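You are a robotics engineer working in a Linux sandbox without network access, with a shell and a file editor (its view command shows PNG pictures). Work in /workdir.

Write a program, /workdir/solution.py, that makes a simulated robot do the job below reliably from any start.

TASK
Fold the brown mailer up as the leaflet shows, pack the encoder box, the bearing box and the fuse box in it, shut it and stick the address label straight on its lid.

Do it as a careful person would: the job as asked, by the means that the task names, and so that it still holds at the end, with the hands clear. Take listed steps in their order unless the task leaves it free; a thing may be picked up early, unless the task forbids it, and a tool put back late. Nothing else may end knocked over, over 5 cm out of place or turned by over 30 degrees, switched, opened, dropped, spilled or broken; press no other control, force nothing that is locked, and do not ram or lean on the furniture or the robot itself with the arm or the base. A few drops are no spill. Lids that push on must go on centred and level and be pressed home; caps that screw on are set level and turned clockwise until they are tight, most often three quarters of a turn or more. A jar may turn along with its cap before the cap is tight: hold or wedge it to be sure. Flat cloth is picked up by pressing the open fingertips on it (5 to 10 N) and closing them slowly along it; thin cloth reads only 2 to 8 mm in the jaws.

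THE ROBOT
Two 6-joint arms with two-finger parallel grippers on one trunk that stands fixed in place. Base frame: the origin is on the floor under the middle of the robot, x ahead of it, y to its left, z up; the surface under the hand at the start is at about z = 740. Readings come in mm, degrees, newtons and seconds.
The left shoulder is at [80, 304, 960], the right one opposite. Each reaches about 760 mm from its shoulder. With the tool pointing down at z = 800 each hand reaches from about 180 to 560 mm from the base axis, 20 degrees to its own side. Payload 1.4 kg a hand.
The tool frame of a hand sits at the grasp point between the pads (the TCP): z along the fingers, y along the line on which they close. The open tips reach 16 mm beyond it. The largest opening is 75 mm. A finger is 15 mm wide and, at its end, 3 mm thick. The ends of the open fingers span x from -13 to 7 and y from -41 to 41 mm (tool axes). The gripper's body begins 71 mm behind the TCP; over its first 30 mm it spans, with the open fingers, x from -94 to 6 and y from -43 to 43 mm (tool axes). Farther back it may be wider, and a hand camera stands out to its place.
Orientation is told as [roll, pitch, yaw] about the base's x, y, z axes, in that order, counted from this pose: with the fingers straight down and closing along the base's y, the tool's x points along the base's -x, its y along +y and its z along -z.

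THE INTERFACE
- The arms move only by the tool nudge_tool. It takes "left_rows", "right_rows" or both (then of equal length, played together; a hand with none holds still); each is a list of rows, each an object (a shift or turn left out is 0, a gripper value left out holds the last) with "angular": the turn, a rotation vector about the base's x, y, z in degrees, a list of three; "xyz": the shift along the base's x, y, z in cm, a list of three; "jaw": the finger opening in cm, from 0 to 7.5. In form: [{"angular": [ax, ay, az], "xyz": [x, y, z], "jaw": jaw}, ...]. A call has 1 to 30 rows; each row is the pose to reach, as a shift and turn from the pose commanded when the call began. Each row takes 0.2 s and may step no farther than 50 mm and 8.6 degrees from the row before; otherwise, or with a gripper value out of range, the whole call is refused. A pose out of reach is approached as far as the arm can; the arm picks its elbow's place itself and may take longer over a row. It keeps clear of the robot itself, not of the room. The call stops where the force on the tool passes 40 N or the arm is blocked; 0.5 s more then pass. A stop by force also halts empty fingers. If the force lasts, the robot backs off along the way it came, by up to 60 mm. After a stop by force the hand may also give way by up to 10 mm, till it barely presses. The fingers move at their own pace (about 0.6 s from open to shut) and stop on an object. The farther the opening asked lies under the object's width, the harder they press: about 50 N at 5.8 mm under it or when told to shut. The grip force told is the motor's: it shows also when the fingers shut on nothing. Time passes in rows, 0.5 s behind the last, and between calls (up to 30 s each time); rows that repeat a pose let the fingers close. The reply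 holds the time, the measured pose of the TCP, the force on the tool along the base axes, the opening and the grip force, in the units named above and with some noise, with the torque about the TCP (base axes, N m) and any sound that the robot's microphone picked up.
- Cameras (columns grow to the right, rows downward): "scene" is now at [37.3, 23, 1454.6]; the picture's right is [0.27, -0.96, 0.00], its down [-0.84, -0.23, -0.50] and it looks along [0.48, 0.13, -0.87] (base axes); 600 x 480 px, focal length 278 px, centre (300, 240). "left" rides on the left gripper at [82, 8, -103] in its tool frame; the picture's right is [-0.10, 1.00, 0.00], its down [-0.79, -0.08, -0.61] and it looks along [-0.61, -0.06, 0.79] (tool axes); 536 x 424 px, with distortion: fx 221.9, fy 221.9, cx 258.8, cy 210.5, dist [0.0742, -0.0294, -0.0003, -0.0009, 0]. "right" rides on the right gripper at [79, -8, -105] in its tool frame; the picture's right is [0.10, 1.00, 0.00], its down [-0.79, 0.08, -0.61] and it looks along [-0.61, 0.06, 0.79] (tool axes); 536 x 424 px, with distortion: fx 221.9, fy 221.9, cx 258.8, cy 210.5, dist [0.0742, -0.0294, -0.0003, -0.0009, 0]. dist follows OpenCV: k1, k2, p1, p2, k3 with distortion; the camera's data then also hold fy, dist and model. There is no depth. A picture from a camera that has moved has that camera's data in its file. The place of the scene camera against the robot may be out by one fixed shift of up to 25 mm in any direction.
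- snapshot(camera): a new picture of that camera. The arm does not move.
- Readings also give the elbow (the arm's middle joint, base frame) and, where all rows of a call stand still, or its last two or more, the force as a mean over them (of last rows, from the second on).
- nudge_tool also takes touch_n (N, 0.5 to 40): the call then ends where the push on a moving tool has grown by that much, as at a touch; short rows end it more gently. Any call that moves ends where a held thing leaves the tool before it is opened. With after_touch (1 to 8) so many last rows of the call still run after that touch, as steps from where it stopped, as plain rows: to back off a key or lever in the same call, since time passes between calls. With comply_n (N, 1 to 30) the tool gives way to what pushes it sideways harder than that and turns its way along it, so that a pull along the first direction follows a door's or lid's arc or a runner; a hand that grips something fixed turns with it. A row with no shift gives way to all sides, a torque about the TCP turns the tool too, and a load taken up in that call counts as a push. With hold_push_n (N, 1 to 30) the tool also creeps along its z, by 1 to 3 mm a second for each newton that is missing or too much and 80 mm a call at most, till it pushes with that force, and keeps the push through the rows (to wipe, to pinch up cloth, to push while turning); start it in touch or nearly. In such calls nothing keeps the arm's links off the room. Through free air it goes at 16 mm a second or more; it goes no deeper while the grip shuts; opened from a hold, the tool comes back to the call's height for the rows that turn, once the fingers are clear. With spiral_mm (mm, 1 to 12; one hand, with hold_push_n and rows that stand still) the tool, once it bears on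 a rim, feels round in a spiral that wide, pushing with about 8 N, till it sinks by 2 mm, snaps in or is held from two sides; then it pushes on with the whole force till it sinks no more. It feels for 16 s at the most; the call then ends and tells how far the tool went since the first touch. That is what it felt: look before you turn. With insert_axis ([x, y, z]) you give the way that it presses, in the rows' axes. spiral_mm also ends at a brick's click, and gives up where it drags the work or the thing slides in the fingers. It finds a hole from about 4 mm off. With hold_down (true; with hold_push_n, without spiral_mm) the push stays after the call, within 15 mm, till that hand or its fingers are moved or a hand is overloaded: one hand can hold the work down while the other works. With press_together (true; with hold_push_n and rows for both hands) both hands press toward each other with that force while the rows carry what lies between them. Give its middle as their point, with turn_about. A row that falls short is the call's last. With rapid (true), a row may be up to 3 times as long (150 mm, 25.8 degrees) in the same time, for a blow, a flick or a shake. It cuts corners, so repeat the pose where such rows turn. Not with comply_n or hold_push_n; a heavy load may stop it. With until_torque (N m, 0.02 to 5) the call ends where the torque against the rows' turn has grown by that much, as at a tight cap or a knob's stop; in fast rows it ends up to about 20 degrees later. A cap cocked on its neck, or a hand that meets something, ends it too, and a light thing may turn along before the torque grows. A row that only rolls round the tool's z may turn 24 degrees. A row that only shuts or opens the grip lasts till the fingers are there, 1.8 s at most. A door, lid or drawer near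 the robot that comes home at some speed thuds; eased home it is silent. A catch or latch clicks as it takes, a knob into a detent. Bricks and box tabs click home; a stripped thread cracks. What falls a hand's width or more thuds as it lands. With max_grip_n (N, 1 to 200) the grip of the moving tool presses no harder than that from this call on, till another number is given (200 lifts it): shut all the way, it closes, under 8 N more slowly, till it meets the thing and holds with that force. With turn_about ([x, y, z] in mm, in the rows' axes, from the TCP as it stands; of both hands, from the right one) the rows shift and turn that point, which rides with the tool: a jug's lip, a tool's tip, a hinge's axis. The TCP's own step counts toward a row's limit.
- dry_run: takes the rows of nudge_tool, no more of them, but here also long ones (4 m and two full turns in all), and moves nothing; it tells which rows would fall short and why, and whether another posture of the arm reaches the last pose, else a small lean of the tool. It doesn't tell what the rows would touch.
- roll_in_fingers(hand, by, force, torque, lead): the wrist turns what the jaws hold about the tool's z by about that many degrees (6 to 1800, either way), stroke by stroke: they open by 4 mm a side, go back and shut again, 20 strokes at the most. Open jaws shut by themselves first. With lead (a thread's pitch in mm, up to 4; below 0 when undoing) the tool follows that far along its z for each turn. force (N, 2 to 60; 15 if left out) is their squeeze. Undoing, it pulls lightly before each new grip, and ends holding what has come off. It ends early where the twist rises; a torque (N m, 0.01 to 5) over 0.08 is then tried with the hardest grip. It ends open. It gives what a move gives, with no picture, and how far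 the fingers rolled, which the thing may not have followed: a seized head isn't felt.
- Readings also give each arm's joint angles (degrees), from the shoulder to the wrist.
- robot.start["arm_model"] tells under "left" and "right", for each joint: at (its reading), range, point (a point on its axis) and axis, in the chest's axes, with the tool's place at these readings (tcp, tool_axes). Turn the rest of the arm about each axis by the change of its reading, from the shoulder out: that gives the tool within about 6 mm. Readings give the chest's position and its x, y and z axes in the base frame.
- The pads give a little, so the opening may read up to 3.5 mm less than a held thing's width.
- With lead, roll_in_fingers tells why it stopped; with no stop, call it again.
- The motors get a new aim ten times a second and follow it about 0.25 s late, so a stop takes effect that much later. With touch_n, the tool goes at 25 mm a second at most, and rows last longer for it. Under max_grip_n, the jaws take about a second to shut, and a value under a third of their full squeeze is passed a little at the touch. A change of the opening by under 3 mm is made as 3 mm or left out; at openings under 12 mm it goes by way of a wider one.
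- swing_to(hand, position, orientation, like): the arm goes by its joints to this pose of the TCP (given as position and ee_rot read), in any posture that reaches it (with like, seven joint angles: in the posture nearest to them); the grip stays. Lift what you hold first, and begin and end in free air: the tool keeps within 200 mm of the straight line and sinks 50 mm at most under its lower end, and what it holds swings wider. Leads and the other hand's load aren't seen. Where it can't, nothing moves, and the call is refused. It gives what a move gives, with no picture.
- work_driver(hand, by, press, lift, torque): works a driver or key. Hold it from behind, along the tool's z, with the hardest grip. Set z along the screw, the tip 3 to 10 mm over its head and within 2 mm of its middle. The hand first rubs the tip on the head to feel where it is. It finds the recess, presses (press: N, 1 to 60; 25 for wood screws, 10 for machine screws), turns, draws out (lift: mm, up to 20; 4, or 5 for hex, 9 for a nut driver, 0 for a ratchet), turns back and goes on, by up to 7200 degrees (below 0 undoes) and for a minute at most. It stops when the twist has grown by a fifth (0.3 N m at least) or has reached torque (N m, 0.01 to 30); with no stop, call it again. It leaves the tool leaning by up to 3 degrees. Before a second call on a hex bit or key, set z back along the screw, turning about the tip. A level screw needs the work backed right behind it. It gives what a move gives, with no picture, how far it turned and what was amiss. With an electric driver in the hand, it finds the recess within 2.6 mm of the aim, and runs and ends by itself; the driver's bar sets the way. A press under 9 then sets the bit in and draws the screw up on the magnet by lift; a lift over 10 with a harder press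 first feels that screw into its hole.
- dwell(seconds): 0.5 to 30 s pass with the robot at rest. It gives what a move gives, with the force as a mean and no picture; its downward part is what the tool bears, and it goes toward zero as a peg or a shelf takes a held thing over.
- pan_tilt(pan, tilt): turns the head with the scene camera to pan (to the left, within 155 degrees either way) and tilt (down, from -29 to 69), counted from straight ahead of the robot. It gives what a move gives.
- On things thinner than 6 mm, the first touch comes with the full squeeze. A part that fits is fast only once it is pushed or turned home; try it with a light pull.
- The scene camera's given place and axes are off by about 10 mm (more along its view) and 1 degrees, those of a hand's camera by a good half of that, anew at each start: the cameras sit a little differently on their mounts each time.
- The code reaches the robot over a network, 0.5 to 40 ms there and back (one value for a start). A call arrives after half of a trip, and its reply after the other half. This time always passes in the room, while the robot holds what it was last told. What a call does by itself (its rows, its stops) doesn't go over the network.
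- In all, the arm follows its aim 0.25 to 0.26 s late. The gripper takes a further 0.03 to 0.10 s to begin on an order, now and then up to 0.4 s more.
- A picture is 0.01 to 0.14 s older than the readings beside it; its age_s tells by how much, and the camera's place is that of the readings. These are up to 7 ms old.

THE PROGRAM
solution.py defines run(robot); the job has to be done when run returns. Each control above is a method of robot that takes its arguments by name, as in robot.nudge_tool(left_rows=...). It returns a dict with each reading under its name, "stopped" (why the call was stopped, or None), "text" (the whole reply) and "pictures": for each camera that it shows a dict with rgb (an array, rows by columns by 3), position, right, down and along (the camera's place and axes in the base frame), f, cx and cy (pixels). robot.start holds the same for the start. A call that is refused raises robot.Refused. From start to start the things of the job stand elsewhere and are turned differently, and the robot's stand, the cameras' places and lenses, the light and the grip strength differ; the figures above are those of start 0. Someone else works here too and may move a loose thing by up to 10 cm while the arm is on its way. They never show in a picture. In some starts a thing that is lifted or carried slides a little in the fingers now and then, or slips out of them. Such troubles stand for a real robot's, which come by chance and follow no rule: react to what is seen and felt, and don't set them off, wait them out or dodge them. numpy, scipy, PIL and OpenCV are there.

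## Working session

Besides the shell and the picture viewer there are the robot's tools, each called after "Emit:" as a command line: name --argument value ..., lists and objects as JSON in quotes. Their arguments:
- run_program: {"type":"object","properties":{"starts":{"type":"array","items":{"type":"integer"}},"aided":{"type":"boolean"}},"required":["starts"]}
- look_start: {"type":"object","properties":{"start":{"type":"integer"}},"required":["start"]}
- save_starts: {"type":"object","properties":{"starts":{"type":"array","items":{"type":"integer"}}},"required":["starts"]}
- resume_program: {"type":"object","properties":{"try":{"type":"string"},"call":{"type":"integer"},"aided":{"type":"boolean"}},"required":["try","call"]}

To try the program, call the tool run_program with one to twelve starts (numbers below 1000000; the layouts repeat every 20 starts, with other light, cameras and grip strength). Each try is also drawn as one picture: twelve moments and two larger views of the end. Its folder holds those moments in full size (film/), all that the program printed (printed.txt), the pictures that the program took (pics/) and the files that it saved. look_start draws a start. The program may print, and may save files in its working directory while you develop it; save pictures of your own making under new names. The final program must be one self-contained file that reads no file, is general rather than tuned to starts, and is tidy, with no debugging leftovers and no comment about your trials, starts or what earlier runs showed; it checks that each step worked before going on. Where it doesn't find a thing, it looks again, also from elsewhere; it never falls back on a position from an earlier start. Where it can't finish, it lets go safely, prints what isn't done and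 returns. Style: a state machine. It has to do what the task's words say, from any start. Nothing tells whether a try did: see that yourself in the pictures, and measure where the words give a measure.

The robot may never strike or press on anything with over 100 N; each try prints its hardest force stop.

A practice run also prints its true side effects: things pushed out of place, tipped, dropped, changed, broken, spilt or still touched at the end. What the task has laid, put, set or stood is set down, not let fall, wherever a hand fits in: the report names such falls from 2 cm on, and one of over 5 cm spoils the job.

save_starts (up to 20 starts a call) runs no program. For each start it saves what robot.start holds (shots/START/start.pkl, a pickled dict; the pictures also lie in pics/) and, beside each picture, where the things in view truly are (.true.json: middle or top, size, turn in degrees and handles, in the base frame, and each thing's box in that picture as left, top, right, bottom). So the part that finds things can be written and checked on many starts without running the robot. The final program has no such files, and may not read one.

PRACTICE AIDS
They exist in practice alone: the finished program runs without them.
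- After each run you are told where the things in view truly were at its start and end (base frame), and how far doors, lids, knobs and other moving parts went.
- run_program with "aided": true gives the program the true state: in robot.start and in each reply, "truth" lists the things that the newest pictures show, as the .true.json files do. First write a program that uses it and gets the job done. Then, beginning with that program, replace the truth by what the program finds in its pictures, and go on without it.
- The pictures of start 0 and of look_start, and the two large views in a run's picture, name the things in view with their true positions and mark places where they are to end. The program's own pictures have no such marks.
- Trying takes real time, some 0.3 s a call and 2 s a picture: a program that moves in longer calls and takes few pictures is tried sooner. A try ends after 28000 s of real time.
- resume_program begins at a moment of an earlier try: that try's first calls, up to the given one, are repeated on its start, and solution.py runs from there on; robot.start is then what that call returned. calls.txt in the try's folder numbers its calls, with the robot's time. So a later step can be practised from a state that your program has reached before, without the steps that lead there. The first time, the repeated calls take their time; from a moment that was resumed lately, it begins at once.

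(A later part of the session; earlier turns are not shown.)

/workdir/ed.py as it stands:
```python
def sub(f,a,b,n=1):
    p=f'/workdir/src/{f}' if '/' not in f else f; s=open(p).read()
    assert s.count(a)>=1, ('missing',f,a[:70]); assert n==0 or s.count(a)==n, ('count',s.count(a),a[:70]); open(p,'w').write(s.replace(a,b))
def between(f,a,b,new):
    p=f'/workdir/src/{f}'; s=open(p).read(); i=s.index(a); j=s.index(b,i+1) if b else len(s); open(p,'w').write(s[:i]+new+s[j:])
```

```bash
cd /workdir && sed -n 1,102p src/a_geom.py; cat src/c_camera.py src/d_mailer.py
```

```text
import collections
import contextlib
import copy
import functools
import re

import cv2
import numpy as np
from scipy.sparse import coo_matrix
from scipy.sparse.csgraph import dijkstra
from scipy.spatial import ConvexHull
from scipy.spatial.distance import cdist
from scipy.spatial.transform import Rotation

X, Y, Z = np.eye(3)
SIDES = ("left", "right")


# ------------------------------------------------------------------ geometry

def unit(v):
    v = np.asarray(v, float)
    return v / np.linalg.norm(v, axis=-1, keepdims=True)


def turn(rotvec):
    """Matrix of a rotation vector in degrees."""
    return cv2.Rodrigues(np.radians(np.asarray(rotvec, float)))[0]


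def rotvec(R):
    return Rotation.from_matrix(R).as_rotvec(degrees=True)


def wrap(deg, period=360.0):
    return (deg + period / 2) % period - period / 2


def cosd(deg):
    return np.cos(np.radians(deg))


def sind(deg):
    return np.sin(np.radians(deg))


class Pose:
    """A rigid frame: origin p (mm) and axes R (columns)."""

    def __init__(self, p=(0, 0, 0), R=np.eye(3)):
        self.p = np.array(p, float)
        self.R = np.array(R, float)

    def __mul__(self, other):
        return Pose(self.p + self.R @ other.p, self.R @ other.R)

    def __call__(self, points):
        return np.asarray(points, float) @ self.R.T + self.p

    def inv(self):
        return Pose(-self.R.T @ self.p, self.R.T)

    def shifted(self, shift):
        return Pose(self.p + shift, self.R)

    def nudged(self, six):
        return Pose(self.p + six[:3], turn(six[3:6]) @ self.R)

    def minus(self, other):
        return np.r_[self.p - other.p, rotvec(self.R @ other.R.T)]

    def toward(self, other, share):
        return self.nudged(other.minus(self) * share)

    @property
    def yaw(self):
        return np.degrees(np.arctan2(self.R[1, 0], self.R[0, 0]))


def flat_pose(x, y, z, yaw):
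    return Pose((x, y, z), turn(Z * yaw))


FINGERS_DOWN = np.diag([-1.0, 1.0, -1.0])


def from_rpy(rpy):
    return Rotation.from_euler("xyz", rpy, degrees=True).as_matrix() @ FINGERS_DOWN


def tool_axes(along, camera_side):
    """Tool axes with the fingers along one direction and the camera toward another."""
    z = unit(along)
    y = unit(np.cross(z, camera_side))
    return np.column_stack([np.cross(y, z), y, z])


def facing(heading, tilt):
    """Tool axes with which a hand's camera looks out along a heading, the fingers tilted that way."""
    way = np.array([cosd(heading), sind(heading), 0])
    return tool_axes(way * sind(tilt) - Z * cosd(tilt), -way)


# ------------------------------------------------------------------- cameras

CARD_WARMTH = 0.28      # by how much log(red / blue) of the card exceeds the table's


class View:
    """A picture with its lens and the pose of its camera. Colours are told against the table's, once that is given."""

    def __init__(self, picture, white=np.ones(3)):
        self.rgb = np.asarray(picture["rgb"])
        u, _, v = np.linalg.svd(np.column_stack([picture["right"], picture["down"], picture["along"]]))
        self.pose = Pose(picture["position"], u @ v)
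        self.f = np.array([picture["f"], picture.get("fy", picture["f"])], float)
        self.c = np.array([picture["cx"], picture["cy"]], float)
        self.dist = np.array(picture.get("dist", np.zeros(5)), float)
        self.open = np.ones(self.rgb.shape[:2], np.float32)
        self.afield = np.zeros_like(self.open)                      # where the background is not the table
        self.doubt = np.array([1.2] * 3 + [0.2] * 3)                # of the camera's pose: mm and degrees
        self.balance(white)

    def balance(self, white):
        self.soft = (cv2.GaussianBlur(self.rgb.astype(np.float32), (0, 0), 0.8) + 1) / white.astype(np.float32)
        self.light = self.soft.mean(-1)
        self.tint = np.log(self.soft[..., 0] / self.soft[..., 2]) / CARD_WARMTH       # 0 on the table, 1 on the card
        self.brown = self.soft[..., 0] - self.soft[..., 2]
        self.shade = self.light / np.percentile(self.light[::4, ::4], 85)

    def table_colour(self, centre, reach):
        """The colour of the table, from a patch around a point that shows both it and the card."""
        patch = centre + np.mgrid[-1:1:60j, -1:1:60j, 0:1].reshape(3, -1).T * [*reach, 0]
        pixels = self.project(patch)
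        pixels = pixels[self.sees(patch, pixels) & (sample(self.open, pixels, 0) == 1)]
        colours = sample(cv2.GaussianBlur(self.rgb.astype(np.float32), (0, 0), 1.2) + 1, pixels)
        colours = colours[colours.sum(1) > 0.6 * np.percentile(colours.sum(1), 80)]
        warmth, levels = np.log(colours[:, 0] / colours[:, 2]), np.arange(-0.3, 0.8, 0.01)
        share = lambda level, width: (np.abs(warmth - level[:, None]) < width).mean(1)
        level = levels[(share(levels, 0.025) * share(levels + CARD_WARMTH, 0.06)).argmax()]
        colour = np.median(colours[np.abs(warmth - level) < 0.05], 0)
        return colour / colour.mean()

    def hide(self, cloud, margin):
        """Marks the part of the picture that a convex thing covers."""
        ahead = (cloud - self.pose.p) @ self.pose.R[:, 2] > 5
        if ahead.sum() >= 3:
            hull = cv2.convexHull(np.clip(self.project(cloud[ahead]), -3000, 3000).astype(np.int32))
            cv2.fillConvexPoly(self.open, hull, 0)
            cv2.polylines(self.open, [hull], True, 0, 2 * margin)

    def note_table(self, table):
        """Hides the robot's shelf and marks what lies beyond the table's edge; the floor has nearly the card's colour."""
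        height, width = self.light.shape
        rays = self.rays(np.dstack(np.meshgrid(np.arange(2, width, 4), np.arange(2, height, 4))))
        ground = self.pose.p + rays * (TABLE - self.pose.p[2]) / np.minimum(rays[..., 2:], -1e-3)
        self.afield = cv2.resize((table.support(ground) < 5).astype(np.float32), (width, height))
        at_shelf = self.pose.p + (ground - self.pose.p) * max(self.pose.p[2] - SHELF[2], 0) / (self.pose.p[2] - TABLE)
        clear = np.minimum(ground[..., 0], at_shelf[..., 0]) > SHELF[0] + 10
        self.open = self.open * cv2.resize(clear.astype(np.float32), (width, height), interpolation=cv2.INTER_NEAREST)

    def card(self):
        """At half size: 1 where the picture shows card, -1 where it shows something else, 0 where it cannot tell."""
        vote = np.clip(3 * self.tint - 1.5 + self.afield * (3 * self.tint - 3.5), -1, 1)
        vote *= np.clip(self.shade * 6 - 0.8 - 2.2 * self.afield * (vote > 0), 0, 1) * self.open * (self.tint < 3.2)
        return vote[::2, ::2]

    def at(self, pose):
        other = copy.copy(self)
        other.pose = pose
        return other

    def project(self, points):
        local = (np.asarray(points, float) - self.pose.p) @ self.pose.R
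        depth = np.maximum(local[..., 2], 1.0)
        x, y = local[..., 0] / depth, local[..., 1] / depth
        r2 = np.minimum(x * x + y * y, 2.6)
        k1, k2, p1, p2, k3 = self.dist
        gain = 1 + r2 * (k1 + r2 * (k2 + r2 * k3))
        return np.stack([x * gain + 2 * p1 * x * y + p2 * (r2 + 2 * x * x),
                         y * gain + p1 * (r2 + 2 * y * y) + 2 * p2 * x * y], -1) * self.f + self.c

    def rays(self, pixels):
        pixels = np.asarray(pixels, float)
        lens = np.array([[self.f[0], 0, self.c[0]], [0, self.f[1], self.c[1]], [0, 0, 1]])
        flat = cv2.undistortPointsIter(pixels.reshape(-1, 1, 2), lens, self.dist, None, None, (3, 30, 1e-6))
        flat = flat.reshape(pixels.shape)
        return np.concatenate([flat, np.ones_like(flat[..., :1])], -1) @ self.pose.R.T

    def on_level(self, pixels, z):
        rays = self.rays(pixels)
        return self.pose.p + rays * (z - self.pose.p[2]) / rays[..., 2:]

    def inside(self, pixels, border=3):
        height, width = self.light.shape
        return ((pixels >= border) & (pixels < [width - border, height - border])).all(-1)

    def sees(self, points, pixels):
        local = (points - self.pose.p) @ self.pose.R
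        return self.inside(pixels) & (local[..., 2] > 0.55 * np.linalg.norm(local, axis=-1))


def sample(image, pixels, outside=np.nan):
    pixels = np.asarray(pixels, np.float32)
    if not pixels.size:
        return np.zeros(pixels.shape[:-1] + image.shape[2:])
    grid = pixels if pixels.ndim == 3 else pixels[None]
    values = cv2.remap(image, grid[..., 0], grid[..., 1], cv2.INTER_LINEAR, borderValue=(outside,) * 4)
    return values if pixels.ndim == 3 else values[0]



# ---------------------------------------------------------------- the mailer
# Its frame lies in the middle of its floor's upper face: x along its length, y toward the lid.
# Panels are drawn where they lie in the flat blank; -1 names its left side and +1 its right.

TABLE, CARD = 740.0, 3.0
HALF_DEPTH, HALF_LENGTH, WALL = 46.5, 88.2, 73.0
EAR_HINGE, WING_HINGE, INNER_HINGE, INNER_END = 85.0, 77.0, 168.1, 239.5
LID_HINGE, TUCK_HINGE = 119.4, 209.1
EAR = [(85, 49.7), (123, 49.7), (126.7, 53.5), (126.7, 102), (101.5, 116.5), (85, 117.7)]
WING = [(77, 122), (90, 124), (105, 130), (120, 140), (133, 153), (140.7, 161), (140.7, 180.5), (77, 202.5)]


class Panel:
    def __init__(self, name, parent, hinge, out, outline):
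        self.name, self.parent = name, parent
        self.hinge = np.array([*hinge, -CARD / 2])
        self.out = np.array(out, float)
        self.outline = np.array(outline, float)
        if cv2.contourArea(self.outline.astype(np.float32), True) < 0:
            self.outline = self.outline[::-1]


def across(half):
    """An outline that is the same left and right."""
    return half + [(-x, y) for x, y in half[::-1]]


def side_panels(s):
    strip = lambda half: [(s * x, y) for x, y in half] + [(s * x, -y) for x, y in half[::-1]]
    return [
        Panel(("outer", s), "floor", (s * HALF_LENGTH, 0), s * X, strip([(88.2, 48), (161.5, 48)])),
        Panel(("top", s), ("outer", s), (s * 161.2, 0), s * X, strip([(161.2, 44), (168.1, 43.7)])),
        Panel(("inner", s), ("top", s), (s * INNER_HINGE, 0), s * X,
              strip([(168.1, 43.6), (239.4, 41.1), (239.4, 9), (243, 7)])),
        Panel(("ear", s, -1), ("wall", -1), (s * EAR_HINGE, 0), s * X, [(s * x, -y) for x, y in EAR]),
        Panel(("ear", s, 1), ("wall", 1), (s * EAR_HINGE, 0), s * X, [(s * x, y) for x, y in EAR]),
        Panel(("wing", s), "lid", (s * WING_HINGE, 0), s * X, [(s * x, y) for x, y in WING])]


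PANELS = [
    Panel("floor", None, (0, 0), X, across([(88.2, -46.5), (88.2, 46.5)])),
    Panel(("wall", -1), "floor", (0, -HALF_DEPTH), -Y, across([(85, -46.5), (85, -119), (11, -119), (8, -111), (1, -108)])),
    Panel(("wall", 1), "floor", (0, HALF_DEPTH), Y, across([(85, 46.5), (85, 119.4)])),
    Panel("lid", ("wall", 1), (0, LID_HINGE), Y, across([(77.4, 119.4), (77.4, 209.6)])),
    Panel("tuck", "lid", (0, TUCK_HINGE), Y, across([(72, 209.1), (71, 257), (69, 264), (64, 271), (57, 275)])),
] + side_panels(-1) + side_panels(1)
FRONT, BACK = ("wall", -1), ("wall", 1)
INDEX = {panel.name: i for i, panel in enumerate(PANELS)}


def rim_samples(spacing=4.0, phase=0.5):
    """Points on the panels' borders, the outward direction at each and the panel it belongs to."""
    points, outward, owner = [], [], []
    for i, panel in enumerate(PANELS):
        for a, b in zip(panel.outline, np.roll(panel.outline, -1, 0)):
            n = int(np.linalg.norm(b - a) / spacing) + (phase == 0)
            for k in range(n):
                points.append([*(a + (b - a) * (k + phase) / n), -CARD / 2])
                outward.append(unit([b[1] - a[1], a[0] - b[0], 0]))
                owner.append(i)
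    return np.array(points), np.array(outward), np.array(owner)


def panel_map():
    """For each half millimetre of the flat blank, the panel there, or -1."""
    chart = np.full((1200, 1200), -1, np.int16)
    for i, panel in enumerate(PANELS):
        cv2.fillPoly(chart, [np.round((panel.outline + 300) * 32).astype(np.int32)], i, shift=4)
    return chart


RIM, RIM_OUT, RIM_PANEL = rim_samples()
CORNERS, _, CORNER_PANEL = rim_samples(45.0, 0.0)
PANEL_MAP = panel_map()
GRID = np.argwhere(PANEL_MAP[::36, ::36] >= 0) * 36
SKIN = np.vstack([RIM[::3], np.c_[GRID[:, ::-1] / 2 - 300, np.full(len(GRID), -CARD / 2)]])
SKIN_PANEL = np.r_[RIM_PANEL[::3], PANEL_MAP[tuple(GRID.T)]]


class Mailer:
    """Where the mailer lies and how far each of its creases is bent."""

    def __init__(self, place, angles=None):
        self.place = np.array(place, float)
        self.angles = np.zeros(len(PANELS)) if angles is None else np.array(angles, float)
        self.pose = flat_pose(place[0], place[1], TABLE + CARD, place[2])
        self.frames = [self.pose]
        for panel, angle in zip(PANELS[1:], self.angles[1:]):
            R = turn(np.array([panel.out[1], -panel.out[0], 0]) * angle)
            self.frames.append(self.frames[INDEX[panel.parent]] * Pose(panel.hinge - R @ panel.hinge, R))
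        self.origins = np.array([frame.p for frame in self.frames])
        self.axes = np.array([frame.R for frame in self.frames])

    def __getitem__(self, name):
        return self.angles[INDEX[name]]

    def locked(self, s):
        return self["outer", s] > 80 and self["inner", s] > 80 and self["top", s] < 110

    def frame(self, name):
        return self.frames[INDEX[name]]

    def bent(self, changes):
        angles = self.angles.copy()
        for name, angle in changes.items():
            angles[INDEX[name]] = angle
        return Mailer(self.place, angles)

    def locate(self, points, owners):
        return self.origins[owners] + np.einsum("nij,nj->ni", self.axes[owners], points)

    def skin(self):
        """Points all over what stands up from the table."""
        points = self.locate(SKIN, SKIN_PANEL)
        return points[points[:, 2] > TABLE + 2 * CARD]

    def changed(self, change):
        return Mailer(self.place + change[:3], self.angles + change[3:])

    def silhouette(self, view):
        """The pixels that it covers, at half size."""
        mask = np.zeros_like(view.light[::2, ::2], np.uint8)
        pixels = np.round(np.clip(view.project(self.locate(CORNERS, CORNER_PANEL)), -4000, 4000) * 8).astype(np.int32)
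        for i in range(len(PANELS)):
            cv2.fillPoly(mask, [pixels[CORNER_PANEL == i]], 1, shift=4)
        return mask > 0

    def covers(self, eye, rays, faces=(0, -CARD)):
        """Which rays from the eye meet the card."""
        start = np.einsum("pij,pi->pj", self.axes, eye - self.origins)[:, None]
        way = rays @ self.axes
        hit = np.zeros(len(rays), bool)
        for z in faces:
            reach = (z - start[..., 2]) / (way[..., 2] + 1e-9)
            cell = np.clip((start[..., :2] + way[..., :2] * reach[..., None] + 300) * 2 + 0.5, 0, 1199).astype(int)
            hit |= ((PANEL_MAP[cell[..., 1], cell[..., 0]] == np.arange(len(PANELS))[:, None]) & (reach > 0)).any(0)
        return hit


class Contour:
    """The points at which a view should see the card against something else."""

    def __init__(self, view, mailer):
        axes = mailer.axes[RIM_PANEL]
        eye = np.einsum("nij,ni->nj", axes, view.pose.p - mailer.origins[RIM_PANEL]) - RIM
        face = -np.sign(eye[:, 2] * (eye * RIM_OUT).sum(1))
        points = RIM + Z * face[:, None] * CARD / 2
        world = mailer.locate(points, RIM_PANEL)
        pixels = view.project(world)
        tangent = view.project(mailer.locate(points + np.cross(Z, RIM_OUT), RIM_PANEL)) - pixels
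        normal = unit(np.c_[-tangent[:, 1], tangent[:, 0]] + 1e-9)
        inward = view.project(mailer.locate(points - 0.2 * RIM_OUT - Z * face[:, None] * 0.2, RIM_PANEL)) - pixels
        normal *= -np.sign((normal * inward).sum(1, keepdims=True))
        shade, tint, afield = (sample(image, pixels + 4 * normal, 0) for image in (view.shade, view.tint, view.afield))
        free = (sample(view.open, pixels, 0) == 1) & (shade > 0.3) & (afield * tint < 0.5)
        keep = np.nonzero(view.sees(world, pixels) & free & (np.linalg.norm(tangent, axis=1) > 0.12))[0]
        for gap in (2.0, 5.0):
            if len(keep):
                keep = keep[~mailer.covers(view.pose.p, view.rays(pixels[keep] + gap * normal[keep]))]
        self.index, self.points, self.owners = keep, points[keep], RIM_PANEL[keep]
        self.pixels, self.normal = pixels[keep], normal[keep]
        self.scale = np.linalg.norm(tangent[keep], axis=1)          # pixels to the millimetre
        self.weight = np.minimum(self.scale, 1) ** 0.5

    def select(self, chosen):
        for name, values in list(vars(self).items()):
            setattr(self, name, values[chosen])
        return self

    def match(self, view, reach):
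        """Moves each pixel to the nearby border of the card's colour, and drops those that find none."""
        offsets = np.arange(-reach - 2, reach + 2.01, 0.5)
        strips = self.pixels[:, None] + self.normal[:, None] * offsets[:, None]
        brown, tint, shade, free = (sample(image, strips, 0) for image in (view.brown, view.tint, view.shade, view.open))
        step = brown[:, :-6] - brown[:, 6:]
        strength = np.clip(tint[:, :-8], 0, 1) - np.clip(tint[:, 8:], 0, 1)
        strength[(np.minimum(free[:, 8:], free[:, :-8]) < 1) | (shade[:, 8:] < 0.3)] = 0
        best = (strength * (1 - 0.3 * (offsets[4:-4] / (reach + 1)) ** 2)).argmax(1)
        step = np.where(np.abs(np.arange(step.shape[1]) - 1 - best[:, None]) <= 4, step, 0)
        weight = np.maximum(step - 0.7 * step.max(1, keepdims=True), 0) + 1e-9
        self.pixels = self.pixels + self.normal * ((weight * offsets[3:-3]).sum(1) / weight.sum(1))[:, None]
        return self.select(strength[np.arange(len(best)), best] > 0.4)

    def misses(self, view, mailer):
        return ((view.project(mailer.locate(self.points, self.owners)) - self.pixels) * self.normal).sum(1)
```

```bash
cd /workdir && sed -n 110,150p src/e_fit.py; cat src/g_scene.py; sed -n '/^def press(/,/^def set_walls/p' src/f_work.py
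```

```text
class Sighting:
    """Where a hand's camera was against the flat blank, and how well the picture tells it."""

    def __init__(self, arm, view, blank):
        self.arm, self.joints, self.view, self.blank = arm, view.joints, view, blank
        fit = Fit([view], blank, doubts())
        self.camera = blank.pose.inv() * fit.views[0].pose
        self.sound = fit.agreeing > max(70, 0.6 * fit.expected)
        spread = np.linalg.inv(fit.information + 1e-4 * np.eye(6)) + np.diag([0.3] * 3 + [0.06] * 3) ** 2
        self.weight = np.linalg.cholesky(np.linalg.inv(spread)).T
        expected = view.at(arm.mount.nudged(arm.errors[12:])).project(FINGER_CORNERS)
        self.tips = np.array([find_fingertip(view, pixel) for pixel in expected])

    def misses(self, errors, blank):
        tips = self.view.at(self.arm.mount.nudged(errors[12:])).project(FINGER_CORNERS) - self.tips
        pose = self.arm.camera(self.joints, errors).minus(blank.pose * self.camera)
        return np.r_[self.weight @ pose, np.nan_to_num(tips).ravel() / 1.5]


def calibrate(arms, sightings):
    """Sets the arms' errors to agree with the sightings; returns the blank as the last of them shows it."""
    blanks = list(dict.fromkeys(s.blank for s in sightings))
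    spread = np.r_[np.tile(ERROR_SPREAD, len(arms)), np.tile([30, 30, 10], len(blanks))]
    cut = len(arms) * len(USUAL_ERRORS)
    errors = lambda x: dict(zip(arms, x[:cut].reshape(len(arms), -1) + USUAL_ERRORS))
    laid = lambda x: {blank: Mailer(blank.place + change) for blank, change in zip(blanks, x[cut:].reshape(-1, 3))}

    def misses(x):
        each, where = errors(x), laid(x)
        return np.concatenate([s.misses(each[s.arm], where[s.blank]) for s in sightings])

    x = np.zeros(len(spread))
    for scale in (50, 10, 3, 2):
        value, J = slopes(misses, x)
        x = x + robust_step(value, J, x, spread, scale)[0]
    for arm in arms:
        arm.errors = errors(x)[arm]
        arm.goal = arm.pose
    return laid(x)[sightings[-1].blank]

# ------------------------------------------------- the table and what is on it

CELL = 5.0
CELLS = np.stack(np.meshgrid(np.arange(0, 1100, CELL), np.arange(-1000, 1000, CELL), [0.0], indexing="ij"), -1)[:, :, 0]
GOODS = {"encoder box": (85, 52, 16), "bearing box": (75, 48, 16), "fuse box": (65, 42, 16)}
LABEL, FEEDER, FEEDER_BEHIND = (55, 72, 0), (120, 118, 75), 47.0
LABEL_LEVEL = TABLE + FEEDER[2]


def top_view(view, image, z):
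    return sample(image.astype(np.float32), view.project(CELLS + Z * z), 0)


def cell_of(points):
    return tuple(np.clip(((points[..., i] - CELLS[0, 0, i]) / CELL + 0.5).astype(int), 0, CELLS.shape[i] - 1) for i in (0, 1))


def best_place(layers, step):
    """The place (x, y, yaw) at which the least of the layers' means is highest; a layer is a top view and points on it."""
    best = -np.inf, None
    for yaw in range(-180, 180, step):
        means = []
        for raster, points in layers:
            cells = np.round(points @ turn(Z * yaw)[:2, :2].T / CELL).astype(int)
            half = np.abs(cells).max()
            kernel = np.zeros((2 * half + 1,) * 2, np.float32)
            kernel[tuple((cells + half).T)] = 1
            means.append(cv2.filter2D(raster, -1, kernel / kernel.sum(), borderType=cv2.BORDER_CONSTANT))
        score = np.min(means, 0)
        if score.max() > best[0]:
            best = score.max(), np.r_[CELLS.reshape(-1, 3)[score.argmax(), :2], yaw]
    return best


def patch(width, depth, centre=(0, 0)):
    return np.mgrid[-width / 2:width / 2:4, -depth / 2:depth / 2:4].reshape(2, -1).T + centre


class Block:
    """An upright cuboid; its pose is at the middle of its underside."""

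    def __init__(self, size, place, level=TABLE):
        self.size, self.place, self.level = np.array(size, float), np.array(place, float), level
        self.pose = flat_pose(place[0], place[1], level, place[2])
        self.top, self.flat = level + size[2], size[2] < size[1]
        self.corners = self.pose((np.array(list(np.ndindex(2, 2, 2))) - [0.5, 0.5, 0]) * size)

    def gap(self, points):
        """How far points lie from it, seen from above."""
        beyond = np.abs((points - self.pose.p) @ self.pose.R[:, :2]) - self.size[:2] / 2
        return np.linalg.norm(np.maximum(beyond, 0), axis=-1) + np.minimum(beyond.max(-1), 0)

    def outline(self, view):
        return cv2.convexHull(view.project(self.corners).astype(np.float32))[:, 0]

    def edge(self, view, contrast):
        """By how much the contrast drops along its outline, and the share of the outline that is in view."""
        corners = self.outline(view)
        sides = np.roll(corners, -1, 0) - corners
        points = (corners + sides * np.linspace(0.08, 0.92, 14)[:, None, None]).reshape(-1, 2)
        outward, lengths = np.tile(unit(sides[:, ::-1] * [1, -1] + 1e-9), (14, 1)), np.tile(np.linalg.norm(sides, axis=1), 14)
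        weights = lengths * (sample(view.open, points, 0) == 1)
        drop = sample(contrast, points - 1.5 * outward, 0) - sample(contrast, points + 1.5 * outward, 0)
        return drop @ weights / (weights.sum() + 0.1 * lengths.sum()), weights.sum() / lengths.sum()

    def fitted(self, view, contrast, reach, ranging=True):
        """Moved to where its outline suits the picture best; from close by, its size tells its distance too."""
        best, sight = self, self.pose.p - view.pose.p
        ways = np.vstack([np.eye(4)[:3], np.insert(unit(sight), 2, 0) * 2])[:3 + (ranging and np.linalg.norm(sight) < 280)]
        for step in reach * 0.5 ** np.arange(6):
            blurred = cv2.GaussianBlur(contrast, (0, 0), 0.3 + step * view.f[0] / np.linalg.norm(sight) / 2)
            for _ in range(4):
                tries = [best] + [Block(self.size, best.place + step * way[:3], best.level + step * way[3]) for way in np.r_[ways, -ways]]
                best = max(tries, key=lambda block: block.edge(view, blurred)[0] - (abs(block.level - self.level) > 12))
                if best is tries[0]:
                    break
        return best


def colourfulness(view, name):
    """How strongly each pixel shows a box's colour: yellow, blue or red. Table and card show none of them."""
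    r, g, b = np.moveaxis(view.soft * (view.shade / view.light / (0.4 + 0.6 * view.shade))[..., None], -1, 0)
    yellow, red = (g - b) - 1.3 * np.abs(r - g), (r - g) - 0.8 * np.abs(g - b)
    excess = {"encoder box": 1.3 * yellow, "bearing box": 0.75 * (b - r) - 0.12 * (r + b) / 2, "fuse box": red}[name]
    return np.clip(excess * 5 - 0.15, 0, 1)


def sticker_seen(view, contrast, points):
    """How clearly some points on a box show its white sticker, from 0 to 1."""
    return min(np.percentile(sample(view.shade * (1 - contrast), view.project(points), 0), 75) / 0.6, 1)


def blocks_seen(view, contrast, size, level, near):
    """Blocks of a size, fitted to the blobs of a contrast picture that could be one."""
    guesses = [near.place] if near else []
    pixels = np.argwhere(contrast > 0.3)
    blobs = cv2.connectedComponents(cv2.dilate((contrast > 0.3).astype(np.uint8), np.ones((3, 3))))[1][tuple(pixels.T)]
    ground = view.on_level(pixels[:, ::-1], level + 0.6 * size[2])[:, :2].astype(np.float32) if len(pixels) else None
    for blob in np.nonzero(np.bincount(blobs) > 25)[0]:
        own = blobs == blob
        around = (np.linalg.norm(ground - ground[own].mean(0), axis=1) < size[0]) & (np.bincount(blobs)[blobs] > 12)
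        for middle, extent, yaw in {cv2.minAreaRect(ground[chosen]) for chosen in (own, own | around)}:
            if 35 < max(extent) < 1.3 * size[0] + size[2] and (not near or np.linalg.norm(middle - near.place[:2]) < 160):
                guesses += [(*middle, yaw), (*middle, yaw + 90)]
    return [Block(size, guess, level).fitted(view, contrast, 4 + size[2] / 8) for guess in guesses]


def find_box(view, name, near=None, table=None):
    """The box that a view shows best, or None; if it is expected somewhere, only near there and at that level.

    Given the table, the box may also have tumbled, wherever there was room; on its side, its y points out of its sticker."""
    size, contrast = np.array(GOODS[name]), colourfulness(view, name) * view.open

    def merit(box):
        drop, seen = box.edge(view, contrast)
        marked = sticker_seen(view, contrast, box.pose(patch(*0.55 * size[:2]) @ np.eye(3)[:2] + Z * size[2])) * box.flat
        return drop * (seen > 0.55) * max(marked, 0.75 * bool(table and drop > 0.4 and table.was_free(box.pose.p)))

    sizes = [size, size[[0, 2, 1]]] if table else [size]
    box = max((box for size in sizes for box in blocks_seen(view, contrast, size, near.level if near else TABLE, near)), key=merit, default=None)
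    if not box or merit(box) < 0.2:
        return None
    if box.flat:
        return box
    side = np.sign(box.pose.inv()(view.pose.p)[1])
    face = box.pose(patch(*0.55 * size[:2], (0, size[1] / 2)) @ [X, Z] + side * size[2] / 2 * Y)
    return Block(box.size, box.place + [0, 0, 180 * ((sticker_seen(view, contrast, face) > 0.6) != (side > 0))], box.level)


def find_label(view):
    """The label on its feeder, or None."""
    white = np.clip(3 * view.shade - 1.3, 0, 1) * (view.tint < -0.1) * view.open
    dark = (view.tint < -0.45) * (view.shade < 0.65) * view.open
    around = patch(FEEDER[0] - 14, FEEDER[1] - 14, (0, FEEDER_BEHIND))
    around = around[(np.abs(around) > np.array(LABEL[:2]) / 2 + 5).any(1)]
    score, place = best_place([(top_view(view, white, LABEL_LEVEL), patch(LABEL[0] - 4, LABEL[1] - 4)),
                               (top_view(view, dark, LABEL_LEVEL), around)], 6)
    return Block(LABEL, place, LABEL_LEVEL).fitted(view, np.clip(view.shade, 0.3, 0.9), 4, False) if score > 0.55 else None


def find_label_near(view, frame):
    """The pose of the label within the plane of a frame at which it is expected, or None."""
    view = view.at(frame.inv() * view.pose)
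    white = np.clip(0.45 - view.tint, 0, 0.8) * np.clip(2.5 * view.shade - 0.5, 0, 1)
    white = cv2.morphologyEx(white, cv2.MORPH_CLOSE, np.ones((5, 5)))
    inner = patch(LABEL[0] - 6, LABEL[1] - 6) @ np.eye(3)[:2]
    filled = lambda label: sample(white, view.project(label.pose(inner)), 0).mean()
    tries = [Block(LABEL, place, 0) for place in np.mgrid[-24:25:4, -24:25:4, -24:25:8].reshape(3, -1).T]
    label = max(tries, key=lambda label: filled(label) + label.edge(view, white)[0]).fitted(view, white, 4, False)
    return frame * label.pose if filled(label) > 0.45 and label.edge(view, white)[0] > 0.2 else None


def feeder_under(label):
    return Block(FEEDER, (*label.pose([0, FEEDER_BEHIND, 0])[:2], label.place[2]))


def find_blank(view):
    """The flat blank, or None."""
    card = np.clip(1.5 - 2 * np.abs(view.tint - 1), 0, 1) * (view.shade > 0.5) * view.open
    points = np.argwhere(PANEL_MAP[::8, ::8] >= 0)[:, ::-1] * 4.0 - 300
    score, place = best_place([(top_view(view, card, TABLE + CARD), points)], 6)
    return Mailer(place) if score > 0.5 else None


def signed_distance(mask):
    """For each cell, how far it lies outside the masked ones."""
    far = lambda cells: cv2.distanceTransform(cells.astype(np.uint8), cv2.DIST_L2, 5)
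    return (np.where(mask, 0.5 - far(mask), far(~mask) - 0.5) * CELL).clip(-999, 999)


class Table:
    """The table's top and what stands on it, from a view of it all."""

    TALLEST = 300.0

    def __init__(self, view, blank, label, boxes):
        known = cv2.resize(blank.silhouette(view).astype(np.uint8), view.light.shape[::-1])
        for block in [label, feeder_under(label), *boxes.values()]:
            cv2.fillConvexPoly(known, np.round(block.outline(view)).astype(np.int32), 1)
        known = np.maximum(cv2.dilate(known, np.ones((13, 13))), view.open < 1)
        tint = cv2.GaussianBlur(view.tint, (0, 0), 1)
        bare = top_view(view, (np.abs(tint) < 0.21) & (view.shade > 0.3) & (view.open == 1), TABLE) > 0.5
        labels = cv2.connectedComponents(cv2.morphologyEx(bare.astype(np.uint8), cv2.MORPH_OPEN, np.ones((4, 4))))[1]
        sizes = np.bincount(labels.ravel()) * (np.arange(labels.max() + 1) > 0)
        corners = cv2.boxPoints(cv2.minAreaRect(np.argwhere(sizes[labels] > 0.12 * sizes.max())[:, ::-1].astype(np.float32)))
        top = cv2.fillConvexPoly(np.zeros(bare.shape, np.uint8), np.round(corners).astype(np.int32), 1)
        self.inside = -signed_distance(top > 0)
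        strange = (self.inside > 25) & ~bare & (top_view(view, known, TABLE) < 0.5)
        self.clutter = signed_distance(cv2.morphologyEx(strange.astype(np.uint8), cv2.MORPH_OPEN, np.ones((4, 4))) > 0)
        self.update(label, boxes)

    def update(self, label, boxes):
        """Notes where the label and the loose boxes are."""
        self.label, self.boxes = label, boxes
        self.layers = [(self.clutter, TABLE + self.TALLEST)]
        for blocks in ([label, feeder_under(label)], list(boxes.values())):
            if blocks:
                gaps = [block.gap(CELLS) for block in blocks]
                self.layers.append((np.min(gaps, 0), max(block.top for block in blocks)))

    def support(self, points):
        """How far points lie inside the table's edge."""
        return self.inside[cell_of(points)]

    def was_free(self, point):
        return min(self.inside[cell_of(point)], self.clutter[cell_of(point)]) > 10

    def clearance(self, points):
        """How far points keep off all that stands on the table, the mailer aside."""
        cells = cell_of(points)
        return np.min([np.maximum(gaps[cells], points[..., 2] - top) for gaps, top in self.layers], 0)
def press(rig, arm, point, R, force, drop=25, jaw=0):
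    """Sets the fingers down on a point and keeps them pressed there."""
    pose = Pose(point - R @ TIP, R)
    rig.reach(arm, pose.shifted(Z * drop), jaw)
    steps = line(arm.goal, pose.shifted(Z * 12), mm=20) + line(pose.shifted(Z * 12), pose.shifted(-3 * Z), mm=8)
    rig.play({arm: steps + [Step(steps[-1].pose, push=-Z * force * k) for k in (0.5, 1)]}, 1)


def let_go(rig, arm, height=30):
    pose = arm.pose
    rig.play({arm: [Step(pose)] + line(pose, pose.shifted(Z * height), mm=20)})


def set_walls(rig, mailer):
```

```bash
cd /workdir; ls; wc -l src/*.py; cat mk.sh; grep -n "63, 2, -20" -B25 -A30 src/f_work.py
```

```text
__pycache__
balls.npy
cal1.pkl
cal1.py
cal2.py
cal3.pkl
cal3.py
cal4.py
cal5.py
cam.py
ck.py
e1.py
ears.py
ed.py
exp.py
exp_arm.py
expbase.py
fake.py
fit0.py
fk.sh
kin.py
lay.py
lg.sh
lib0.py
mk.sh
old
p.sh
pics
runs
shots
shuts.py
solution.py
src
st.py
start0
t1.py
t10.py
t11.py
t12.py
t13.py
t14.py
t15.py
t16.py
t17.py
t18.py
t19.py
t2.py
t20.py
t21.py
t22.py
t23.py
t24.py
t25.py
t26.py
t27.py
t28.py
t29.py
t3.py
t30.py
t31.py
t32.py
t33.py
t34.py
t35.py
t36.py
t37.py
t38.py
t39.py
t4.py
t40.py
t41.py
t42.py
t43.py
t44.py
t45.py
t46.py
t47.py
t5.py
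t6.py
t7.py
t8.py
t9.py
v
vt.py
   216 src/a_geom.py
   345 src/b_motion.py
   108 src/c_camera.py
   187 src/d_mailer.py
   164 src/dev.py
   150 src/e_fit.py
   617 src/f_work.py
   212 src/g_scene.py
   335 src/h_plan.py
   585 src/i_job.py
  2919 total
#!/bin/bash
cd /workdir; cat src/[a-z]_*.py src/dev.py ${1:-exp.py} > solution.py; python3 -m py_compile solution.py
424-        span = on_tuck - on_lid(lid)
425-        lean = min(np.degrees(np.arctan2(span[1], span[0])), np.interp(lid, (-60, -10), (9, 36)))
426-        width = min(np.linalg.norm(span) + 25 * alone, 70)
427-        return bench.step(on_tuck, lean, width, INNER, width, push * ray(180 + lid + tuck * alone))
428-
429-    def atop(lid, push, lean, width):
430-        return bench.step(on_lid(lid), lean, width, OUTER, width, push * ray(180 + lid))
431-
432-    def follow(keys, step, rows):
433-        for pair in zip(keys, keys[1:]):
434-            bench.play([step(*row) for row in blend(pair, rows)])
435-
436-    raising = [(-35, 74, 1.5, 1), (-20, 90, 2.5, 1), (-12, 108, 3, 1), (-8, 120, 3.5, 1), (-4, 124, 0.3, 0), (15, 124, 0, 0)]
437-    start = mailer["lid"], mailer["tuck"], 0, 1
438-    *raising, upright = np.maximum(raising, np.add(start, (5, 2, 0, -1)))
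439-    rig.reach(bench.arm, astride(*start, 20).pose, astride(*start).jaw)
440-    bench.play([astride(*start, 20), astride(*start, 10)])
441-    follow([start, *raising, upright], astride, 4)
442-    slid = rig.glance(Guess(mailer.bent({"lid": 8, "tuck": 126}), {"lid": 8, "tuck": 5}), shift=7)
443-    if slid:
444-        rig.mailer, bench = slid, Bench(rig, slid, (0, HALF_DEPTH), Y, -X, 28)
445-    if (not slid or slid["lid"] < 2) and rig.attempt < 2:
446-        follow([(lid, tuck, 0, alone) for lid, tuck, _, alone in (upright, *raising[::-1])], astride, 3)
447-        raise Trouble("the lid has not followed the fingers")
448-    follow([upright, (36, 124, 0, 0), (48, 124, 0.3, 0), (60, 122, 0.5, 0)], astride, 4)
449:    follow([(60, 0.5, -26, 42), (63, 2, -20, 50), (67, 2.5, -10, 62), (74, 2.5, 0, 74), (84, 3, 0, 74), (90, 4, 0, 74)], atop, 3)
450-    bench.play([atop(90, 8, 0, 74)], 2)
451-    bench.rise(60)
452-
453-
454-def press_lid(rig, mailer):
455-    """Presses the lid home near its front edge, where the tuck flap locks."""
456-    def on(angle, gap=0.0, push=0.0):
457-        return touch(mailer.bent({"lid": angle}).frame("lid"), (0, TUCK_HINGE - 20), leaning(mailer, 25, -10), -1, gap, push)
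458-
459-    rig.reach(rig.left, on(mailer["lid"], 35).pose, 0)
460-    rig.play({rig.left: [on(mailer["lid"], gap) for gap in (25, 15, 7)] + [on(a, push=2) for a in np.linspace(mailer["lid"], 91, 4)]})
461-    rig.play({rig.left: [on(91, push=push) for push in (4, 6, 8, 10)]}, 2)
462-    let_go(rig, rig.left, 40)
463-
464-
465-def lift_lid(rig, mailer, most=-80):
466-    """Gets under a tuck flap that has missed the front wall and bends the lid back by it, for another go."""
467-    bench = Bench(rig, mailer, (15, HALF_DEPTH), Y, X)
468-    edge = (TUCK_HINGE - LID_HINGE) * ray(90) + 66 * ray(90 + mailer["tuck"])
469-    radius, ahead = np.linalg.norm(edge) - 20, np.degrees(np.arctan2(*edge))
470-    under = lambda lid, push=0.0: bench.step([0, WALL] + radius * ray(90 + lid + ahead), -42, jaw=0, push=push * ray(lid + ahead))
471-    start = under(min(mailer["lid"] + 20, 86 - ahead)).pose
472-    press(rig, rig.left, mailer.pose([5 - HALF_LENGTH, -32, WALL]), leaning(mailer, 0, -35, -Y), 6)
473-    rig.reach(bench.arm, start.shifted(-45 * start.R[:, 2]), 0)
474-    bench.play(line(bench.arm.goal, start, mm=12) + [under(lid, 0.8) for lid in np.linspace(mailer["lid"] + 10, most - 8, 20)])
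475-    bench.play([under(lid) for lid in np.linspace(most, -20, 6)])
476-    rig.go(bench.arm, bench.arm.goal.shifted(-50 * start.R[:, 2]))
477-    let_go(rig, rig.left)
478-
479-
```

```bash
cd /workdir; cat > /tmp/p.py <<'EOF'
from ed import *
sub('src/f_work.py', "(63, 2, -20, 50), (67, 2.5, -10, 62), (74, 2.5, 0, 74)", "(66, 2, -19, 50), (70, 2.5, -9, 62), (76, 2.5, 0, 74)")
EOF
PYTHONPATH=. python3 /tmp/p.py; for f in src/[a-z]_*.py; do echo "== $f"; head -12 $f | cut -c1-150; echo ...; tail -4 $f | cat -A | cut -c1-100; done; cat src/[a-z]_*.py | awk 'length>130' | wc -l; python3 -m pyflakes --version; python3 -m pycodestyle --version
```

```text
== src/a_geom.py
import collections
import contextlib
import copy
import functools
import re

import cv2
import numpy as np
from scipy.sparse import coo_matrix
from scipy.sparse.csgraph import dijkstra
from scipy.spatial import ConvexHull
from scipy.spatial.distance import cdist
...
    x, y, z = np.moveaxis(bulk, -1, 0)$
    outside = lambda *beyond: np.linalg.norm(np.maximum(beyond, 0), axis=0) + np.minimum(np.max(beyo
    shelf, shoulder = outside(x - SHELF[0], np.abs(y) - SHELF[1], z - SHELF[2]), outside(np.hypot(x 
    return (np.min([shelf, shoulder, x - 40], 0) - BULK_RADII).min(-1) - 5$
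== src/b_motion.py

# -------------------------------------------------------------------- motion

PLAY = np.array([0.42, 0.6, 0.95, 1.27, 1.03, 0.82])     # degrees by which friction holds each joint back
PLAY_PER_LOAD = np.array([0.0, 0.1, 0.0, 0.0, 0.0, 0.0])
DROOP = np.array([0.0, -0.25, -0.08, 0.0, 0.0, 0.0])
STIFFNESS = np.array([80.0, 80, 80, 10, 10, 10])         # N m per radian
BACKLASH = np.array([0.18, 0.01, 0.0, 0.02, 0.06, 0.03])
FLEX = 0.07                                              # the links' give, as a share of the motors'
SAG = np.array([0.0, 0.06, 0.03, 0.35, 0.5, 0.1])        # degrees per N m of the arm's own weight
MASSES = np.array([1.5, 1.0, 0.45, 0.4, 0.75])
MOST_STRAIN = 80.0                                       # mm by which a command may lie beyond what the hand touches
...
        """The mailer as the cameras show it from where they are, or None if it does not look like t
        views = [self.look(arm) for arm in arms] + [self.overview()]$
        fit = Fit(views, guess.mailer, doubts(shift, 0.4 * shift, bent_creases(guess.mailer) | guess
        return fit.mailer if fit.agreeing > 0.65 * fit.expected else None$
== src/c_camera.py

# ------------------------------------------------------------------- cameras

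CARD_WARMTH = 0.28      # by how much log(red / blue) of the card exceeds the table's


class View:
    """A picture with its lens and the pose of its camera. Colours are told against the table's, once that is given."""

    def __init__(self, picture, white=np.ones(3)):
        self.rgb = np.asarray(picture["rgb"])
        u, _, v = np.linalg.svd(np.column_stack([picture["right"], picture["down"], picture["along"]]))
...
    grid = pixels if pixels.ndim == 3 else pixels[None]$
    values = cv2.remap(image, grid[..., 0], grid[..., 1], cv2.INTER_LINEAR, borderValue=(outside,) *
    return values if pixels.ndim == 3 else values[0]$
$
== src/d_mailer.py


# ---------------------------------------------------------------- the mailer
# Its frame lies in the middle of its floor's upper face: x along its length, y toward the lid.
# Panels are drawn where they lie in the flat blank; -1 names its left side and +1 its right.

TABLE, CARD = 740.0, 3.0
HALF_DEPTH, HALF_LENGTH, WALL = 46.5, 88.2, 73.0
EAR_HINGE, WING_HINGE, INNER_HINGE, INNER_END = 85.0, 77.0, 168.1, 239.5
LID_HINGE, TUCK_HINGE = 119.4, 209.1
EAR = [(85, 49.7), (123, 49.7), (126.7, 53.5), (126.7, 102), (101.5, 116.5), (85, 117.7)]
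WING = [(77, 122), (90, 124), (105, 130), (120, 140), (133, 153), (140.7, 161), (140.7, 180.5), (77, 202.5)]
...
        return self.select(strength[np.arange(len(best)), best] > 0.4)$
$
    def misses(self, view, mailer):$
        return ((view.project(mailer.locate(self.points, self.owners)) - self.pixels) * self.normal)
== src/e_fit.py


# ------------------------------------------------- fitting it to the pictures

PIXEL_NOISE = 2.0       # of one border point, allowing for the errors that its neighbours share


Guess = collections.namedtuple("Guess", "mailer spreads", defaults=[{}])        # spreads: of the creases that may have moved


def doubts(shift=0.0, yaw=0.0, angles=()):
    """The spread of the mailer's place and of the named creases' angles."""
...
    for arm in arms:$
        arm.errors = errors(x)[arm]$
        arm.goal = arm.pose$
    return laid(x)[sightings[-1].blank]$
== src/f_work.py

# ------------------------------------------------------- working on the card

TIP = np.array([1.0, 0, 16])        # the middle of the fingers' ends
OUTER, INNER = 1, -1
CRACKED, EAR_TURNED = 7, 38         # the least angles at which a cracked flap and a folded ear rest
CREASE = 0.6                        # N mm with which each millimetre of a crease resists


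def ray(angle):
    """The direction of a flap that is bent by this angle, as (inward, up)."""
    return np.array([-cosd(angle), sind(angle)])
...
        at = lambda up, push=0.0: Step(pose.shifted(Z * up), push=-Z * push)$
        rig.play({rig.left: [at(14), at(14), at(8), at(3), at(-1)]})$
        rig.play({rig.left: [at(-1, 1.5), at(-1, 3), at(-1, 4.5), at(-1, 4.5), at(-1, 2), at(3), at(
    rig.go(rig.left, poses[-1].shifted(40 * Z))$
== src/g_scene.py

# ------------------------------------------------- the table and what is on it

CELL = 5.0
CELLS = np.stack(np.meshgrid(np.arange(0, 1100, CELL), np.arange(-1000, 1000, CELL), [0.0], indexing="ij"), -1)[:, :, 0]
GOODS = {"encoder box": (85, 52, 16), "bearing box": (75, 48, 16), "fuse box": (65, 42, 16)}
LABEL, FEEDER, FEEDER_BEHIND = (55, 72, 0), (120, 118, 75), 47.0
LABEL_LEVEL = TABLE + FEEDER[2]


def top_view(view, image, z):
    return sample(image.astype(np.float32), view.project(CELLS + Z * z), 0)
...
    def clearance(self, points):$
        """How far points keep off all that stands on the table, the mailer aside."""$
        cells = cell_of(points)$
        return np.min([np.maximum(gaps[cells], points[..., 2] - top) for gaps, top in self.layers], 
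== src/h_plan.py

# ------------------------------------------------------ where to look from

SIGHT = unit([-0.3, 0, 0.95])       # in tool axes, the middle of what a hand's camera sees beyond the fingers
TILTS = np.mgrid[-40:41:8, -40:41:8, -30:31:30].reshape(3, -1).T
HAND = np.vstack(hand_parts(60))


def vantage(rig, arm, target, axes, distance):
    """The free pose nearest to the given tool axes and distance from which a hand's camera sees a point."""
    tries = [(tilt, far) for tilt in TILTS for far in (-30, 0, 40, 80, 130, 190)]
    tilts, fars = map(np.array, zip(*tries))
...
    places[:, 2] = np.unwrap(places[:, 2], period=360)$
    for _ in range(3):$
        places[1:-1] = (places[:-2] + 2 * places[1:-1] + places[2:]) / 4$
    return total.min(), grips[held[0] // count - 1], np.vstack([places[0], blend(places, 2)])$
== src/i_job.py

# ------------------------------------------------------------------- the job

class Work:
    """A piece of work on the mailer: the place that suits it, how it is done, how it leaves the creases, and its test.

    An outcome gives (angle, spread) for each crease that changes; mishaps are the outcomes of its known failures."""

    def __init__(self, name, home, act, outcome=(), done=None, mishaps=()):
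        self.name, self.home, self.act, self.done = name, np.array(home, float), act, done
        self.outcome, self.mishaps = dict(outcome), mishaps

...
$
$
def run(robot):$
    Job(robot).run()$
12
python3.13: No module named pyflakes
python3.13: No module named pycodestyle
```

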